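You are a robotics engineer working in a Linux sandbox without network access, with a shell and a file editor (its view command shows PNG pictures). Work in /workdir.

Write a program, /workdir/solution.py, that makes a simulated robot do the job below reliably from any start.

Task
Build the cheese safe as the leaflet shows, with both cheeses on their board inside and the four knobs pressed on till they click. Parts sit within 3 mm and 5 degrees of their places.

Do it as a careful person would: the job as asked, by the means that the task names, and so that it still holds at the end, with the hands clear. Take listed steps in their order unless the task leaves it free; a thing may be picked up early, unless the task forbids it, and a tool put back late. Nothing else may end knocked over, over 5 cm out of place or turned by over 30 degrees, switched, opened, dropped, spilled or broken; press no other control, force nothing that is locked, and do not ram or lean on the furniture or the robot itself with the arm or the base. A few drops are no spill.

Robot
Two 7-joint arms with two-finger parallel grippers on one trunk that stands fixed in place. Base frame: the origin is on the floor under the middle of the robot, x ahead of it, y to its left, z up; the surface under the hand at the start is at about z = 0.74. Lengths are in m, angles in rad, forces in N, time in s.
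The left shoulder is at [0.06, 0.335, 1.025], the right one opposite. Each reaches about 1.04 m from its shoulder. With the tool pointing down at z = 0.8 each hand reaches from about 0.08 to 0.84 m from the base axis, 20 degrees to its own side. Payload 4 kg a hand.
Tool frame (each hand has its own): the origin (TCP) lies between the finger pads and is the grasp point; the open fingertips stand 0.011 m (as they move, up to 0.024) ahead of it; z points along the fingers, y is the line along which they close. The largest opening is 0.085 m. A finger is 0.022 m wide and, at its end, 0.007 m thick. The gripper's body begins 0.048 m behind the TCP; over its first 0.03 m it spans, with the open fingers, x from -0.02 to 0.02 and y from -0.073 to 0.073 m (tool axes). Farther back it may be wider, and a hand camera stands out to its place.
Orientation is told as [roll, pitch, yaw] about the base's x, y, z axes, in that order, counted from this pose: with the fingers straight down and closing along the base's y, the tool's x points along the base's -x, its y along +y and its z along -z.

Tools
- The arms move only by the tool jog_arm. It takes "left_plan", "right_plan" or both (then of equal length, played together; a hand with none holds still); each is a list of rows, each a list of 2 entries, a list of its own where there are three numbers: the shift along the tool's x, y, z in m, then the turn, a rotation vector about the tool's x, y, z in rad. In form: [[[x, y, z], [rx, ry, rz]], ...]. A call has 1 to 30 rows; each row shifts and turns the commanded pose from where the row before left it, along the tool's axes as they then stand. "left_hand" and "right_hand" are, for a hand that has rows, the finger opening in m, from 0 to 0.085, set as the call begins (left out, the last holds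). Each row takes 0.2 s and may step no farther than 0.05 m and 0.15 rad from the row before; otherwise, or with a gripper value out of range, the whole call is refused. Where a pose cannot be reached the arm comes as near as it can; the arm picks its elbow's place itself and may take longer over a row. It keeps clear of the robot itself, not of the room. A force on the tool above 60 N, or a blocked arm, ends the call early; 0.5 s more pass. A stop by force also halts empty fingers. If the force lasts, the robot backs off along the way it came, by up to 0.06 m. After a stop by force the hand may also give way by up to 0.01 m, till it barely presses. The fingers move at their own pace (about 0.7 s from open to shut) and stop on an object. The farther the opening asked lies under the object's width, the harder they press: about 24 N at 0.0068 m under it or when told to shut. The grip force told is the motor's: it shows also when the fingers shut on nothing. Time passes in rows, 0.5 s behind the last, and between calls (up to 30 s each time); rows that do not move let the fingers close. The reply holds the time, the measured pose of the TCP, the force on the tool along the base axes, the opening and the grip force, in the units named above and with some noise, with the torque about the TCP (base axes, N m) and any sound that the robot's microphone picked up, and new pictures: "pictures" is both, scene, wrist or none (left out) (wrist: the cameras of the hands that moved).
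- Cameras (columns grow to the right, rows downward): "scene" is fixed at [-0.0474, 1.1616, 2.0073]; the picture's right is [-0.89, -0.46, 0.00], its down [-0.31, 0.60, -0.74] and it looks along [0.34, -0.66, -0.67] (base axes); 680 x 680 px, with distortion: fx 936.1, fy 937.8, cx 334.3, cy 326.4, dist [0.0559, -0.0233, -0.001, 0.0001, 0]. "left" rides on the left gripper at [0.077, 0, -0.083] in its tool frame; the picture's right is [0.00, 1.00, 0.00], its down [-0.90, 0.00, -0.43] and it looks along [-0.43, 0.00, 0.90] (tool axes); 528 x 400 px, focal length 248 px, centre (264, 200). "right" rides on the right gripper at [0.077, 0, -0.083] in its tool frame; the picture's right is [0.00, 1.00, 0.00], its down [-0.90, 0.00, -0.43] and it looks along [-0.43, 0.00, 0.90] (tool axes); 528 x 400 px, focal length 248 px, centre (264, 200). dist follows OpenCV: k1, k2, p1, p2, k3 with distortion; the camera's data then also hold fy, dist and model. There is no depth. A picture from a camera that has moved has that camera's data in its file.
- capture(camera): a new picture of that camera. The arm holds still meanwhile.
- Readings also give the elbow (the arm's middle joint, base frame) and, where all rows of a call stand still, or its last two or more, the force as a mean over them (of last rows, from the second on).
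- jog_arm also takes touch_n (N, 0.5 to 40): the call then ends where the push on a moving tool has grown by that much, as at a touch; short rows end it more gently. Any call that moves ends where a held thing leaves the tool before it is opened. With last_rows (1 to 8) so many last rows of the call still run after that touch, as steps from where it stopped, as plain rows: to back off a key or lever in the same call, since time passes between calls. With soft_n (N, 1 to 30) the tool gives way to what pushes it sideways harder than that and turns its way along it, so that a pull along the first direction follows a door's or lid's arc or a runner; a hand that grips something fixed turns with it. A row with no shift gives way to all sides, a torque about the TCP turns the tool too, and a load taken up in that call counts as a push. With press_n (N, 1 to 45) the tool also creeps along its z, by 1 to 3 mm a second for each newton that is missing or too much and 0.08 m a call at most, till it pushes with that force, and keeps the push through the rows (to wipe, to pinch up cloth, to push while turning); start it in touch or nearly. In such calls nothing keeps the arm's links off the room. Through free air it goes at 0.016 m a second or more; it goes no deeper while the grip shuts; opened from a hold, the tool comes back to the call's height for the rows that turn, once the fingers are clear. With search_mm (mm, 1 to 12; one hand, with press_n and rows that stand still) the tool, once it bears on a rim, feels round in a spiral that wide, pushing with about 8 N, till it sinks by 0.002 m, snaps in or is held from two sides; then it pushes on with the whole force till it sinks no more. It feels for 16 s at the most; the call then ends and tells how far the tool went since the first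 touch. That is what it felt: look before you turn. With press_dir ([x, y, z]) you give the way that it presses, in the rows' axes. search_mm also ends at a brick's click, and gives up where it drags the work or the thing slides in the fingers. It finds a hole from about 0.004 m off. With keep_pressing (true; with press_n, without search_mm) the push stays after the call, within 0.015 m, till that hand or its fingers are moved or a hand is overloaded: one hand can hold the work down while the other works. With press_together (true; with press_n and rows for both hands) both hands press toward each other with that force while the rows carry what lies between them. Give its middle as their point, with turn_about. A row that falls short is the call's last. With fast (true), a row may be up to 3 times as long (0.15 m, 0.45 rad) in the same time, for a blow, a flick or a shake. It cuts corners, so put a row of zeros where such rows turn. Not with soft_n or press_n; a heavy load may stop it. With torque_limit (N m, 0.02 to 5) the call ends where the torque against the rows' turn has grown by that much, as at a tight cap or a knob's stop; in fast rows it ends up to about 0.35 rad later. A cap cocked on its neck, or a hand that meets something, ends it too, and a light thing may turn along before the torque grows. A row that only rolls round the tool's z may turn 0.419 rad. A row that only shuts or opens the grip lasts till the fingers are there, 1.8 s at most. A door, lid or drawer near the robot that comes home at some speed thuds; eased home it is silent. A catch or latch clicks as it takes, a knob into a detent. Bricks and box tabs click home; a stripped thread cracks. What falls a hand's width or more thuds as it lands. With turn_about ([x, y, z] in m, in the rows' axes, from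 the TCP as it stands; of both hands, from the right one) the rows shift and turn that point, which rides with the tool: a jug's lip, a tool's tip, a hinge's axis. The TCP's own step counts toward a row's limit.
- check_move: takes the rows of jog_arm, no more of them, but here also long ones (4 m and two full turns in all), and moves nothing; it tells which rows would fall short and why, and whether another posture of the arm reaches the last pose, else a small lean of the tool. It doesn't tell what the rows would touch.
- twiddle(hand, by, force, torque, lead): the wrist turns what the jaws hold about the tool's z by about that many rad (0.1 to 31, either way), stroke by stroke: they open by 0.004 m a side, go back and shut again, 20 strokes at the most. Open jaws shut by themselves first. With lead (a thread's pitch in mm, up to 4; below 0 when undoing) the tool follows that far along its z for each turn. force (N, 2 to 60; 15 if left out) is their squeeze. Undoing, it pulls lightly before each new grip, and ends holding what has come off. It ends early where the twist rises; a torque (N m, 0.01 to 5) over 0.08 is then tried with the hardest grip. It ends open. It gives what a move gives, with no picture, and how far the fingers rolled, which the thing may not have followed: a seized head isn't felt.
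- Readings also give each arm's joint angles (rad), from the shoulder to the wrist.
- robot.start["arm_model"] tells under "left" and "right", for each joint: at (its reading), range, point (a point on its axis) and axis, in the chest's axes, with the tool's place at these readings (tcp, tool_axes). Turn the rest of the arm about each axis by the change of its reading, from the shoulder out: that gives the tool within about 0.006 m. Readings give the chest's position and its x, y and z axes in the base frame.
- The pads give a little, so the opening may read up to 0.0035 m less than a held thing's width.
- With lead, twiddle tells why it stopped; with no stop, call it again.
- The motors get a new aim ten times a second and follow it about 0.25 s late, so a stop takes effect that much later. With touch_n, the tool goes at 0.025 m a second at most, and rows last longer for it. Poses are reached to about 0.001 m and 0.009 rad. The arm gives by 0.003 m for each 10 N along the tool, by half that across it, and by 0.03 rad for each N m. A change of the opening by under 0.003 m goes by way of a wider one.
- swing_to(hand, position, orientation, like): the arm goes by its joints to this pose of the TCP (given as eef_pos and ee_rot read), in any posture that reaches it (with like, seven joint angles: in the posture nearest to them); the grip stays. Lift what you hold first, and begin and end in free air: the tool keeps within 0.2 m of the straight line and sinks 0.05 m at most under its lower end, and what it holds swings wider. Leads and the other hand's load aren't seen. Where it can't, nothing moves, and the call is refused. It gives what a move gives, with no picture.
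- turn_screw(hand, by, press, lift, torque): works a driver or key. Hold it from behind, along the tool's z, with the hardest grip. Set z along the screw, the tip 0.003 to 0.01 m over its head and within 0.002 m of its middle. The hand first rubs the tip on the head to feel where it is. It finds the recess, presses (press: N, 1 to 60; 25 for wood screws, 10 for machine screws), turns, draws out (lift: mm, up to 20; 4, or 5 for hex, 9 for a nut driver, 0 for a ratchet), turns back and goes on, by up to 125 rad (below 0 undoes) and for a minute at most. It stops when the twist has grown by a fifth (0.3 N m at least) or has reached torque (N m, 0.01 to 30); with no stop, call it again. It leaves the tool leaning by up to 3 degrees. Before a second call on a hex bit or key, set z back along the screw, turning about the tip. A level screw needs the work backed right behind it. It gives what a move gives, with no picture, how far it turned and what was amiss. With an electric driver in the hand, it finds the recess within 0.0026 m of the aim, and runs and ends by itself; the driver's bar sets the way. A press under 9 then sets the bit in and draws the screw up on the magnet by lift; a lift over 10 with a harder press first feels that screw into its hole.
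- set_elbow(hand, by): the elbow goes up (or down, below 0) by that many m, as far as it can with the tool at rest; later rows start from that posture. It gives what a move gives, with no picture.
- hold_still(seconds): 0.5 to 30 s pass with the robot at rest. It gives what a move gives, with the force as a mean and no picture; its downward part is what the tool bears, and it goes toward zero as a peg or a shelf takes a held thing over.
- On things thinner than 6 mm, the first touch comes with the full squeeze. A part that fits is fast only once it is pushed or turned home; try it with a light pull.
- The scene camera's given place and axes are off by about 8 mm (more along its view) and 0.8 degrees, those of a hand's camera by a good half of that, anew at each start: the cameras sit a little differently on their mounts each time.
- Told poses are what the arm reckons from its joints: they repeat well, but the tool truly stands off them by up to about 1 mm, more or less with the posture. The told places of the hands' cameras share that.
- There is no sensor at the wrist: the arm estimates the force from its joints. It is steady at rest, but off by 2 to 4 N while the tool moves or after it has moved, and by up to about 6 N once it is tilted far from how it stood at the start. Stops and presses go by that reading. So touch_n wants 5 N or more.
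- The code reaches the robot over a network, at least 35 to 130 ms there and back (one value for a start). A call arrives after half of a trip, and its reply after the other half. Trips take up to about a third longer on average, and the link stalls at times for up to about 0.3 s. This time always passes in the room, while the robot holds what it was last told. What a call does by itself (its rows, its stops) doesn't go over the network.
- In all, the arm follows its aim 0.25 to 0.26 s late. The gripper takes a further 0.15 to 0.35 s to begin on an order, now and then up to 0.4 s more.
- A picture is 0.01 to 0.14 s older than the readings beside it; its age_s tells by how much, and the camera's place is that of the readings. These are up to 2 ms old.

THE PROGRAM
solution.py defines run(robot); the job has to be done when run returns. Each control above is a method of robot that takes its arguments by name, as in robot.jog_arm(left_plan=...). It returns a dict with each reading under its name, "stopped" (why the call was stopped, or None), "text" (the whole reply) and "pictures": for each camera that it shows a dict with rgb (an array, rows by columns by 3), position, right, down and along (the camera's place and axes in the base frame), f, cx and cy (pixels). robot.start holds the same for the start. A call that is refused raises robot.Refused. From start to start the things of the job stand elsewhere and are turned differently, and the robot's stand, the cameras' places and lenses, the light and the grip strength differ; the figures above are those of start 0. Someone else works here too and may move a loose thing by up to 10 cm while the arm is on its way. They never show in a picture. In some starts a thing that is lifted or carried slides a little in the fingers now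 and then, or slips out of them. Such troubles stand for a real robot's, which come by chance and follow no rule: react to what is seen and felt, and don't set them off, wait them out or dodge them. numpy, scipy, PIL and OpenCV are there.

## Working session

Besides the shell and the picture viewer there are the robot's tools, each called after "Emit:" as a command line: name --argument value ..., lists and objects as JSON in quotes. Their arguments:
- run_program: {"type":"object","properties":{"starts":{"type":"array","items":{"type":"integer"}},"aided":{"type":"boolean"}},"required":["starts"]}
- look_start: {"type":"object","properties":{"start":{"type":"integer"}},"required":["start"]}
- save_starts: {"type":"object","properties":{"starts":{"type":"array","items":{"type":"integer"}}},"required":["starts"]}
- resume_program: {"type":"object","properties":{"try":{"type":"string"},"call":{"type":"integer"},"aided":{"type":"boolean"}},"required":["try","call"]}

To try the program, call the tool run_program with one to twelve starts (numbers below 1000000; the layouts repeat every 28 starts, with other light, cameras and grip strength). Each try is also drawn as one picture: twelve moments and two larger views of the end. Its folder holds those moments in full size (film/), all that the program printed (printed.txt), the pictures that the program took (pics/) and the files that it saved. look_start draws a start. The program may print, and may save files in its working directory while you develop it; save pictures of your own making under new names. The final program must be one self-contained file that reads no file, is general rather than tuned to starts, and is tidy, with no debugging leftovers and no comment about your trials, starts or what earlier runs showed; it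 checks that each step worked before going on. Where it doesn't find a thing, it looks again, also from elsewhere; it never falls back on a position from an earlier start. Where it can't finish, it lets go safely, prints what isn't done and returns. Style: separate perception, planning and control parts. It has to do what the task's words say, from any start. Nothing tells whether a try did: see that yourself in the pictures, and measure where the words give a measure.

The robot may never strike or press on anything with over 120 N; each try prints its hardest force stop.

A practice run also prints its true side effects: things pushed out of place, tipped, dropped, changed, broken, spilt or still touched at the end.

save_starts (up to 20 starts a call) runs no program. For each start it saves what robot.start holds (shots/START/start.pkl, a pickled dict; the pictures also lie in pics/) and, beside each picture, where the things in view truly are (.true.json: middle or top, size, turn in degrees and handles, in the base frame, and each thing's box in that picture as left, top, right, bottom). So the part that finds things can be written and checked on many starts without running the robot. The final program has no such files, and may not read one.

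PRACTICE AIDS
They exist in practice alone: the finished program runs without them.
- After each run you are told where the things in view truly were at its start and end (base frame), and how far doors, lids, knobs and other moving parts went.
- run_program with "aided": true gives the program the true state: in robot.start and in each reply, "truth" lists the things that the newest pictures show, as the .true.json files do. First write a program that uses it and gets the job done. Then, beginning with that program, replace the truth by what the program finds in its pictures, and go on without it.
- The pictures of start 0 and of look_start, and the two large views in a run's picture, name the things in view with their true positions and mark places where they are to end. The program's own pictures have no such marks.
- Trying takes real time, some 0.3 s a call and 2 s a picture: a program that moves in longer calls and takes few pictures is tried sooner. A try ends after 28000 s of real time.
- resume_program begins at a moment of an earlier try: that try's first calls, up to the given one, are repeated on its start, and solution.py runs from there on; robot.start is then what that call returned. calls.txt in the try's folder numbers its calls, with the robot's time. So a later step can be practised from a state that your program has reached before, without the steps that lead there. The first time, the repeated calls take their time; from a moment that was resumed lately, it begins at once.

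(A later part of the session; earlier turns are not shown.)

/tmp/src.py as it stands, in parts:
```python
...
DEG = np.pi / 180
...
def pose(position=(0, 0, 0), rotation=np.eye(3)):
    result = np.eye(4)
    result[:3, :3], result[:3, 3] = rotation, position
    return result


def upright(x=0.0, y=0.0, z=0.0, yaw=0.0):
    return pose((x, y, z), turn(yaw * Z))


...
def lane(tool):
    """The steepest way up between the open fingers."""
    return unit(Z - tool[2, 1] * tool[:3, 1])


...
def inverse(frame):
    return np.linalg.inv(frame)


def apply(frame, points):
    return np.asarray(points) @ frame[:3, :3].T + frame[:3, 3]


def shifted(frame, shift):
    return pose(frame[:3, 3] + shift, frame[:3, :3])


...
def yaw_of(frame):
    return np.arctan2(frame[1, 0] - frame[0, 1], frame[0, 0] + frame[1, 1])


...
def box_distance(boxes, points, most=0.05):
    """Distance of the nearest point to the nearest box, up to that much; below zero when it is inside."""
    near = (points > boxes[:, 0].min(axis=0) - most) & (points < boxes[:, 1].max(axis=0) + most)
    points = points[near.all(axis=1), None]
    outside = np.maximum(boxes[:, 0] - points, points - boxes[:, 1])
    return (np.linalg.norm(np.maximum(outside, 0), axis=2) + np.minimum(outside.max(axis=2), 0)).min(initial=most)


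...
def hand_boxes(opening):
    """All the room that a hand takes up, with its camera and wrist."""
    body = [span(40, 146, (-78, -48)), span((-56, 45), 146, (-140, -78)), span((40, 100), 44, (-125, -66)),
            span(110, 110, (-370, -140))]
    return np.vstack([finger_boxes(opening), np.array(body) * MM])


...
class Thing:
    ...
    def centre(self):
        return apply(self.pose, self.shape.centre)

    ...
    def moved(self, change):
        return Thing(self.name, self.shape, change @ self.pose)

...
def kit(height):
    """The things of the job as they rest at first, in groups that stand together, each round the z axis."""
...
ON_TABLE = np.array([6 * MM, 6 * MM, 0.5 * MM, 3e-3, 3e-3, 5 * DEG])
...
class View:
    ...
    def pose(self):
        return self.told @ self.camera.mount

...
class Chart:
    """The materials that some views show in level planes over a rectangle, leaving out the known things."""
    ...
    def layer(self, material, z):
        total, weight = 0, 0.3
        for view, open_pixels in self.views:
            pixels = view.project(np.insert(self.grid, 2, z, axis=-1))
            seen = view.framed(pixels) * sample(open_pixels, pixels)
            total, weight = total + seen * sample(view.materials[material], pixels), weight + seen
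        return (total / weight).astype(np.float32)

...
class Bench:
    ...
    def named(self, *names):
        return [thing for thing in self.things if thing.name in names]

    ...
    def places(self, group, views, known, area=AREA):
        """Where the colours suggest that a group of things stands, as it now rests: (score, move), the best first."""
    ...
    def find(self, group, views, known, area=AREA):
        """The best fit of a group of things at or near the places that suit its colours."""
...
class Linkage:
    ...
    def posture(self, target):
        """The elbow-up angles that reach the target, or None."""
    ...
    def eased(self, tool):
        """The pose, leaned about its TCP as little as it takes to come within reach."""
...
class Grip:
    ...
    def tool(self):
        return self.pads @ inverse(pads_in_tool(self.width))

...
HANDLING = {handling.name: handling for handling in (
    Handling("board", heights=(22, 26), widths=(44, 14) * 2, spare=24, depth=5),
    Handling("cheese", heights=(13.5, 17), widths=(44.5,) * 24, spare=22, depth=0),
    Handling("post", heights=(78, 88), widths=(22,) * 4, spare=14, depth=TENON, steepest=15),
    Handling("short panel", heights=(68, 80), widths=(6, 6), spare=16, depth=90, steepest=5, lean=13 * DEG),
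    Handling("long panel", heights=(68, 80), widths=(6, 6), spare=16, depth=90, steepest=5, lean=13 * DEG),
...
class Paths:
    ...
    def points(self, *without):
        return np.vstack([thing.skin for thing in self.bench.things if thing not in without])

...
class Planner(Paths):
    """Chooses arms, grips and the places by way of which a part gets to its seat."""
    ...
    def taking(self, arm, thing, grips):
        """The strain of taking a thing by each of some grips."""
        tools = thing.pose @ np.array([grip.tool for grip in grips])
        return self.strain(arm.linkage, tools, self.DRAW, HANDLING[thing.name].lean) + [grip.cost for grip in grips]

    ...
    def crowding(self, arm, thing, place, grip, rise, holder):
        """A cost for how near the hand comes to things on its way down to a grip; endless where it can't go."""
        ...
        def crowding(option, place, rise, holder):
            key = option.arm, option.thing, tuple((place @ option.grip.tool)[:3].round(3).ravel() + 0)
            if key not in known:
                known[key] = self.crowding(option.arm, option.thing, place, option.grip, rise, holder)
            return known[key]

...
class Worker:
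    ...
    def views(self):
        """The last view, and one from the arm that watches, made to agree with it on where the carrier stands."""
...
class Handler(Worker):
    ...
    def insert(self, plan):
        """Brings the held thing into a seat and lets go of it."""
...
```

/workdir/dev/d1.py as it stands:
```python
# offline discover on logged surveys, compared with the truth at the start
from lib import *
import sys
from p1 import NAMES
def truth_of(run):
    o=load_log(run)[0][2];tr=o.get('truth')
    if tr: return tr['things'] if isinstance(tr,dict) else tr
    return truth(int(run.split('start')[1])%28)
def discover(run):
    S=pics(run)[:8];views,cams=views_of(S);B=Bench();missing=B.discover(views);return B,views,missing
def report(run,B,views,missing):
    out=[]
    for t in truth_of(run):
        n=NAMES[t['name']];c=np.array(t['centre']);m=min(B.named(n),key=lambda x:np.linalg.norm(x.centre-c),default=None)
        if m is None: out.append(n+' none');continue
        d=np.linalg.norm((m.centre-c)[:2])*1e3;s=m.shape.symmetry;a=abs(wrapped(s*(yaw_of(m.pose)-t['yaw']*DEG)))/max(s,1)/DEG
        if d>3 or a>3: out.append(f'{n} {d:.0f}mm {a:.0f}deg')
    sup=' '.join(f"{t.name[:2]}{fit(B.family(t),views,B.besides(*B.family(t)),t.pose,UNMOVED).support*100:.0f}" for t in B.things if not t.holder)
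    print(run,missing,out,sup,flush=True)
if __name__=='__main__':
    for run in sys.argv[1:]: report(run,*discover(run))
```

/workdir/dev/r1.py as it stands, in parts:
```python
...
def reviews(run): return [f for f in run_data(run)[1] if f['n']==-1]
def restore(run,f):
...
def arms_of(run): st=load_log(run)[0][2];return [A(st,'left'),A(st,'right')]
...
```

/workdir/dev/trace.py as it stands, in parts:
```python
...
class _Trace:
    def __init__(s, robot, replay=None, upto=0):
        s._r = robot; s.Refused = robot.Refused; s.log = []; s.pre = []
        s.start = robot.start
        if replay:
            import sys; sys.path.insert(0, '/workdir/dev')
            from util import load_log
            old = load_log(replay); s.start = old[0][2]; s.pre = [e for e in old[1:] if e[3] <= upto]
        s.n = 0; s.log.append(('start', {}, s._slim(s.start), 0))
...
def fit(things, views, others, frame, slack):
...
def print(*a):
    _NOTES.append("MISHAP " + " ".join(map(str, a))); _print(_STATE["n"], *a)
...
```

```bash
cd /workdir/runs; for d in 01[78]_* 02[4-6]_*; do awk -v d=$d '/^PLAN/{plan=$2" "$3; f=0} /^FAULT /{f=1} /^[0-9]+ (jog|swi|hol)/{pp=p; p=last; last=$0} /MISHAP.*(fell out|slipped out)/{if(!f){print d, plan; print "    " substr(p,1,150); print "    " substr(last,1,170)}}' $d/notes.txt; done 2>/dev/null | sed 's/F\[[^]]*\]//;s/q3 [-0-9.]*//' | cut -c1-150
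```

```text
017_start71 cheese right
    54 jog r t197 r6 p[0.5656, -0.5192, 0.7938]  w0.0441 g3.7    
    55 jog r t199 r16 p[0.5426, -0.3697, 0.822]  w0.042 g0.0   stopped in row 8 (right hand): the held thing left the tool 
017_start71 cheese right
    66 jog r t223 r6 p[0.5501, -0.493, 0.794]  w0.0441 g3.9    
    67 jog r t226 r14 p[0.5167, -0.2222, 0.8212]  w0.042 g0.0   stopped in row 12 (right hand): the held thing left the tool 
017_start71 short panel
    156 jog r t458 r6 p[0.7042, -0.3019, 0.867]  w0.0061 g23.5    
    157 jog r t462 r11 p[0.6175, -0.1349, 0.9836]  w0.0 g17.7   stopped in row 11 (right hand): the held thing left the tool ['heard: thud']
025_start112 knob left
    272 jog l t783 r6 p[0.7547, 0.2932, 0.792]  w0.0228 g38.7    
    273 jog l t787 r30 p[0.6267, 0.0754, 0.8129]  w0.0 g31.8   stopped in row 16 (left hand): the held thing left the tool 
025_start116 knob left
    283 jog l t877 r6 p[0.7858, 0.3716, 0.7943]  w0.0223 g45.2    
    284 jog l t880 r30 p[0.6847, 0.2427, 0.8084]  w0.0 g31.5   stopped in row 12 (left hand): the held thing left the tool 
025_start136 knob left
    254 jog l t728 r6 p[0.5915, 0.3814, 0.7954]  w0.0224 g45.0    
    255 jog l t734 r30 p[0.6732, -0.0426, 0.9352]  w0.0 g33.9   stopped in row 26 (left hand): the held thing left the tool 
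025_start138 cheese right
    54 jog r t204 r6 p[0.9143, -0.5375, 0.7921]  w0.0464 g2.2   stopped in row 6 (right hand): the held thing left the tool 
    55 jog r t210 r29 p[0.5893, -0.1553, 0.8721]  w0.0419 g0.0  wrist  
026_start143 short panel
    237 jog l t800 r28 p[0.5155, 0.0913, 0.8261]  w0.0 g32.9   stopped in row 26 (left hand): the held thing left the tool 
    238 hol r t801 r0 p[0.3595, -0.5603, 1.0805]  w0.0853 g0.0  conds=0.8  
026_start145 cheese right
    54 jog r t206 r6 p[0.3871, -0.5403, 0.7911]  w0.0425 g0.6   stopped in row 6 (right hand): the held thing left the tool 
    55 hol r t207 r0 p[0.387, -0.5404, 0.791]  w0.0425 g0.3  conds=0.8  
```

```bash
cd /workdir/dev; export OMP_NUM_THREADS=1; cat > /tmp/t.py <<'EOF'
import sys; sys.path.insert(0,'/workdir/dev')
from d1 import *
np.set_printoptions(precision=3,suppress=True,linewidth=200)
run='026_start141';B,views,missing=discover(run)
group=kit(B.height)[4]
known=[t for t in B.things if t.name not in('knob','cheese','leaflet')]
for s,m in B.places(group,views,known)[:6]: print(round(s,2),m[:3,3],yaw_of(m)/DEG)
T=upright(.575,.146,0,np.pi/2);g=[t.moved(T) for t in group];f=fit(g,views,known,g[0].pose,ON_TABLE);print(f.support,f.samples,f.change[:3,3])
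f=B.find(group,views,known);print(f.support,f.samples,f.change[:3,3],yaw_of(f.change)/DEG)
ch=Chart(views,*B.AREA,known)
L=[(ch.layer(m,z)*255).astype(np.uint8)[230:430,30:190].T[::-1,::-1] for m,z in (('grey',.764),('green',.846),('table',.74))]
cv2.imwrite('a.png',np.vstack([cv2.resize(np.hstack(L),(1056,282))[...,None].repeat(3,2),np.hstack([views[i].rgb.astype(np.uint8)[...,::-1] for i in (0,2)])]))
EOF
python /tmp/t.py
```

```text
0.34 [0.574 0.147 0.   ] 90.0
0.27 [0.574 0.096 0.   ] 90.0
0.24 [0.574 0.195 0.   ] 90.0
0.2 [0.58  0.048 0.   ] 96.0
0.15 [0.58  0.243 0.   ] 84.0
0.15 [0.583 0.    0.   ] 96.0
0.47630136382996674 2651 [-0.002  0.003  0.   ]
0.47795767769064573 2650 [0.574 0.146 0.001] 89.70325864487896
```

View /workdir/dev/a.png

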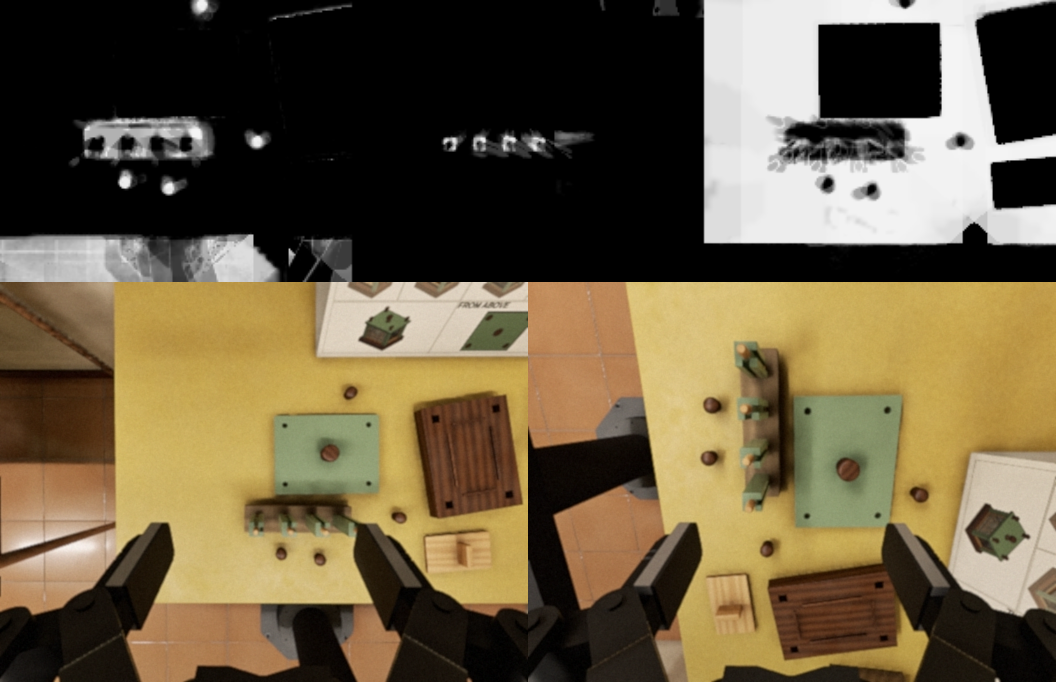

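```bash
cd /workdir/dev; grep -v "^     fit" ../runs/026_start150/notes.txt | awk '$1>=240 && $1<=250 || $1>=306 && $1<=317 || $1>=328 && $1<=334' | grep "^[0-9]" | cut -c1-170; grep "^VIA\|^FOUND" ../runs/026_start150/notes.txt | tail -22 | cut -c1-130; cat exp/pinch2.py | head -50
```

```text
240 jog r t752 r2 p[0.6505, -0.3518, 0.9411] F[1.6, 1.1, -0.2] w0.0853 g0.0 q3 0.89 uch_n=12 wrist  
241 jog r t756 r3 p[0.6499, -0.3522, 0.9908] F[0.8, 2.7, -0.9] w0.0853 g0.0 q3 0.90   
242 swi r t760 r0 p[0.7272, -0.2849, 0.9902] F[-1.4, 1.0, 0.3] w0.0853 g0.2 q3 0.00   
243 jog r t762 r7 p[0.727, -0.285, 0.9904] F[0.5, 1.4, -0.3] w0.0184 g0.0 q3 0.00 _hand=0.018  
244 jog r t770 r6 p[0.7267, -0.2852, 0.8226] F[0.9, -0.2, 1.6] w0.0184 g0.1 q3 0.01 uch_n=12 wrist  
245 jog r t771 r1 p[0.7235, -0.288, 0.803] F[0.3, 0.8, 0.0] w0.0184 g0.0 q3 0.02   
246 jog r t772 r2 p[0.7193, -0.2898, 0.7863] F[0.9, 0.6, 1.1] w0.0184 g0.0 q3 0.02 uch_n=10 wrist  
247 jog r t774 r4 p[0.7198, -0.2914, 0.7798] F[0.1, 1.6, 1.3] w0.0184 g0.1 q3 0.02 uch_n=5 stopped in row 3 (right hand): TOUCH 
248 jog r t776 r6 p[0.7197, -0.2916, 0.7797] F[-0.8, 1.5, -1.2] w0.0 g20.5 q3 0.02 _hand=0  
249 jog r t778 r5 p[0.7197, -0.2916, 0.7798] F[-0.8, 1.4, -1.5] w0.0181 g0.0 q3 0.02 _hand=0.018  
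250 jog r t780 r3 p[0.7304, -0.2857, 0.828] F[0.7, 1.3, -0.2] w0.0181 g0.1 q3 0.03   
306 jog r t940 r2 p[0.6789, -0.463, 0.8332] F[2.3, 6.5, 2.2] w0.0057 g22.9 q3 0.02 wrist  
307 jog r t941 r2 p[0.6791, -0.4627, 0.8329] F[2.8, 5.1, 2.6] w0.0057 g22.9 q3 0.02   
308 jog r t943 r5 p[0.6783, -0.4636, 0.8308] F[1.3, 0.5, 0.7] w0.0219 g0.1 q3 0.02 _hand=0.022  
309 jog r t944 r5 p[0.6785, -0.4634, 0.8957] F[0.6, 1.1, -1.3] w0.0219 g0.2 q3 0.03 wrist  
310 jog r t948 r14 p[0.7544, -0.314, 0.9306] F[0.9, 1.1, -0.1] w0.0181 g0.1 q3 0.19 _hand=0.018  
311 jog r t954 r5 p[0.7549, -0.3139, 0.8024] F[-0.3, 0.6, 0.5] w0.0181 g0.0 q3 0.19 uch_n=12 wrist  
312 jog r t955 r1 p[0.7535, -0.3116, 0.7821] F[0.6, 1.2, -0.3] w0.0181 g0.1 q3 0.18   
313 jog r t956 r2 p[0.7531, -0.3105, 0.7718] F[0.7, 0.2, 0.9] w0.0181 g0.0 q3 0.18 uch_n=10 wrist  
314 jog r t958 r4 p[0.7537, -0.3086, 0.7661] F[1.3, 0.1, 1.6] w0.0181 g0.3 q3 0.18 uch_n=5 stopped in row 3 (right hand): TOUCH 
315 jog r t960 r6 p[0.7545, -0.3096, 0.7691] F[2.3, -1.1, 3.6] w0.0 g20.3 q3 0.19 _hand=0  
316 jog r t962 r5 p[0.7546, -0.3095, 0.7694] F[1.1, 0.3, 0.1] w0.0181 g0.0 q3 0.19 _hand=0.018  
317 jog r t964 r3 p[0.7552, -0.3153, 0.816] F[1.5, 1.1, -2.0] w0.0181 g0.0 q3 0.19   
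328 jog r t1004 r6 p[0.7558, -0.3138, 0.8012] F[0.7, 1.1, 0.1] w0.0181 g0.2 q3 0.04 uch_n=12 wrist  
329 jog r t1004 r1 p[0.7544, -0.3113, 0.7818] F[0.4, -0.2, -1.4] w0.0181 g0.1 q3 0.05   
330 jog r t1006 r2 p[0.7546, -0.3101, 0.7718] F[1.1, 1.3, -0.2] w0.0181 g0.0 q3 0.05 uch_n=10 wrist  
331 jog r t1007 r4 p[0.7544, -0.3092, 0.7661] F[0.4, 2.6, 1.8] w0.0181 g0.1 q3 0.05 uch_n=5 stopped in row 2 (right hand): TOUCH 
332 jog r t1009 r6 p[0.7554, -0.3103, 0.7693] F[2.2, 0.2, 4.7] w0.0 g19.5 q3 0.05 _hand=0  
333 jog r t1012 r5 p[0.7554, -0.3105, 0.7697] F[1.8, 1.3, 0.5] w0.0181 g0.2 q3 0.05 _hand=0.018  
334 jog r t1013 r3 p[0.7562, -0.3155, 0.8151] F[0.2, 0.0, -0.8] w0.0181 g0.1 q3 0.06   
FOUND short panel True [ 0.682 -0.287  0.76 ] tilt 88 fallen True holder None
VIA None [0.615 0.284 0.761] tilt 1.6
FOUND short panel True [ 0.718 -0.278  0.743] tilt 90 fallen True holder None
VIA slide panel rack [-0.02  -0.035  0.   ]
VIA slide panel rack [-0.02  -0.035  0.   ]
VIA base [ 0.505 -0.116  0.769] tilt 0.0 giver right pitch 0 cost 1.03h6 pinch -1 at [0.61 0.1  0.85]
FOUND short panel True [ 0.719 -0.278  0.743] tilt 90 fallen True holder None
VIA base [ 0.504 -0.115  0.769] tilt 0.0 giver right pitch 0 cost 1.04h6 pinch -1 at [0.61 0.1  0.85]
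FOUND short panel True [ 0.722 -0.281  0.744] tilt 90 fallen True holder None
VIA base [ 0.504 -0.115  0.769] tilt 0.0 giver right pitch 0 cost 1.02h6 pinch 1 at [0.45 0.1  0.82]
FOUND short panel True [ 0.503 -0.121  0.81 ] tilt 1 fallen False holder base
FOUND short panel True [ 0.723 -0.282  0.743] tilt 90 fallen True holder None
VIA base [ 0.504 -0.116  0.769] tilt 0.0 giver right pitch 0 cost 1.03h6 pinch -1 at [0.61 0.1  0.85]
FOUND short panel True [ 0.722 -0.281  0.743] tilt 90 fallen True holder None
VIA base [ 0.504 -0.115  0.769] tilt 0.0 giver right pitch 0 cost 1.05h6 pinch -1 at [0.61 0.1  0.85]
FOUND short panel True [ 0.718 -0.272  0.743] tilt 90 fallen True holder None
VIA base [ 0.504 -0.115  0.769] tilt 0.0 giver right pitch 0 cost 1.05h6 pinch 1 at [0.45 0.1  0.82]
FOUND short panel True [ 0.719 -0.27   0.743] tilt 90 fallen True holder None
VIA base [ 0.504 -0.116  0.769] tilt 0.0 giver right pitch 0 cost 1.03h6 pinch 1 at [0.45 0.1  0.82]
FOUND short panel True [ 0.719 -0.268  0.743] tilt 90 fallen True holder None
VIA base [ 0.504 -0.115  0.769] tilt 0.0 giver right pitch 0 cost 1.02h6 pinch 1 at [0.45 0.1  0.82]
FOUND short panel True [ 0.72  -0.267  0.743] tilt 90 fallen True holder None

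def run(robot):
    st = pickle.load(open('/workdir/shots/11/start.pkl', 'rb'))
    class R:
        Refused = robot.Refused; start = {**st, **robot.start}; last = robot.start
        def jog_arm(s, **k): s.last = robot.jog_arm(**k); return s.last
    r = R(); arm = Arm(r, 'right'); H = 0.7405
    def truth():
        tr = r.last['truth']; tr = tr['things'] if isinstance(tr, dict) else tr
        return min((t for t in tr if 'long' in t['name']), key=lambda t: t['centre'][1])
    def say(s): t = truth(); print(s, f"tip {(arm.tool[2, 3] - 0.0239 - 0.74) * 1e3:.1f} w{arm.opening} g{arm.squeeze} F{arm.force}", t['centre'], t['yaw'], t['tilt'])
    for roll, up, shut in VARIANTS:
        t = truth(); c = np.array(t['centre']); yaw = (t['yaw'] % 180) * DEG
        far = c + 0.038 * (turn(yaw * Z) @ -Y)
        def down(z):
            tip = np.array([far[0], far[1], H + z]); return turned(hand_pose(tip + 0.0239 * Z, yaw), roll * DEG * (turn(yaw * Z) @ X), tip)
        arm.follow(down(0.02), opening=0.018, look=True); arm.follow(down(0.007)); arm.follow(down(-0.004), touch_n=5, rest=3); say(f'== {roll} {up} {shut} touch')
        arm.follow(shifted(arm.aim, up * MM * Z), rest=3); say('up')
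        arm.follow(opening=shut * MM, rest=6, look=True); say('shut')
        low = arm.aim
        arm.follow(shifted(low, 0.02 * Z), pace=0.005, look=True); say('lift')
        arm.follow(shifted(low, 0.05 * Z), shifted(low, (0.05, 0.05, 0.05)), shifted(low, 0.02 * Z), look=True); say('carry')
        arm.follow(shifted(low, 0.002 * Z), pace=0.005); arm.follow(opening=0.02, rest=4); arm.lift(0.02, look=True)
import pickle
VARIANTS = [(0, 0, 0), (0, 0, 9), (0, -1, 9), (6, 0, 9), (6, -1, 0), (15, 0, 9), (-6, 0, 9)]
```

```bash
cd /workdir/dev; export OMP_NUM_THREADS=1; cat > /tmp/t.py <<'EOF'
import sys; sys.path.insert(0,'/workdir/dev')
from r1 import *
np.set_printoptions(precision=3,suppress=True,linewidth=200)
run='026_start146';f=reviews(run)[-1];B,views,T=restore(run,f);arms=arms_of(run);P=Planner(B)
th=max(B.named('cheese'),key=lambda t:t.centre[0]);print(th.centre,[(t.name,t.centre) for t in B.things if np.linalg.norm(t.centre-th.centre)<.3],B.height)
G=HANDLING['cheese'].grips;c=P.taking(arms[1],th,G);L=arms[1].linkage;print(np.isfinite(c).sum())
from collections import Counter;why=Counter()
for i in np.argsort(c)[:np.isfinite(c).sum()]:
    g=G[i];tool=th.pose@g.onset;boxes=hand_boxes(g.opening)
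    tools=[L.eased(shifted(tool,up*lane(tool))) for up in (0,.012,.025,.05,.08,.12,.17)]
    rooms=[box_distance(boxes,apply(inverse(t),P.points(th))) for t in tools];own=box_distance(boxes,apply(inverse(tool),th.skin))
    post=[L.posture(L.eased(shifted(tool,up*Z))) is not None for up in (0,.025,.99-tool[2,3])]
    if min(rooms)>-.004: print(round(c[i],2),tool[:3,2],np.array(rooms),round(own,4),post,P.crowding(arms[1],th,th.pose,g,.025,None))
EOF
python /tmp/t.py | head -30; python p1.py 6
```

```text
[ 1.071 -0.156  0.756] [('cheese', array([ 1.071, -0.156,  0.756]))] 0.7411269330313832
0
6 br0 cr0 cr15s pr0 pr0 pl0 pr0 sr0w8 sr0w8 lr0w8 lr0w8 rl5 kl5 kl20s kl30s(0.9) 3s
```

```bash
cd /workdir; wc -l dev/src/*; cat dev/build.sh; cat dev/ed.py
```

```text
    34 dev/src/00_head.py
   123 dev/src/10_geometry.py
   246 dev/src/20_shapes.py
   618 dev/src/30_perception.py
    93 dev/src/40_linkage.py
   577 dev/src/45_planner.py
    99 dev/src/50_control.py
   565 dev/src/60_job.py
  2355 total
#!/bin/bash
# build.sh            -> dev build with tracing;  build.sh RUN UPTO -> dev build that replays;  build.sh final
cd /workdir
cat dev/src/*.py > solution.py
if [ "$1" != final ]; then
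  if [ -n "$1" ]; then echo "_RESUME = ('$1', $2)" >> solution.py; else echo "_RESUME = ()" >> solution.py; fi
  echo "_FAULTS = ${FAULTS:-{\}}" >> solution.py
  cat dev/trace.py >> solution.py
fi
python -c "import ast;ast.parse(open('solution.py').read())" && wc -l solution.py
P='45_planner.py';J='60_job.py';V='30_perception.py';C='50_control.py';S='20_shapes.py';G='10_geometry.py';K='40_linkage.py';H='00_head.py'
def sub(f,a,b):
    f='/workdir/dev/src/'+f;s=open(f).read();assert s.count(a)==1,(f,a,s.count(a));open(f,'w').write(s.replace(a,b))
def redef(f,start,end,new):
    f='/workdir/dev/src/'+f;s=open(f).read();assert s.count(start)==1,(start,s.count(start));i=s.index(start);j=s.index(end,i+len(start)) if end else len(s);open(f,'w').write(s[:i]+new+s[j:])
```

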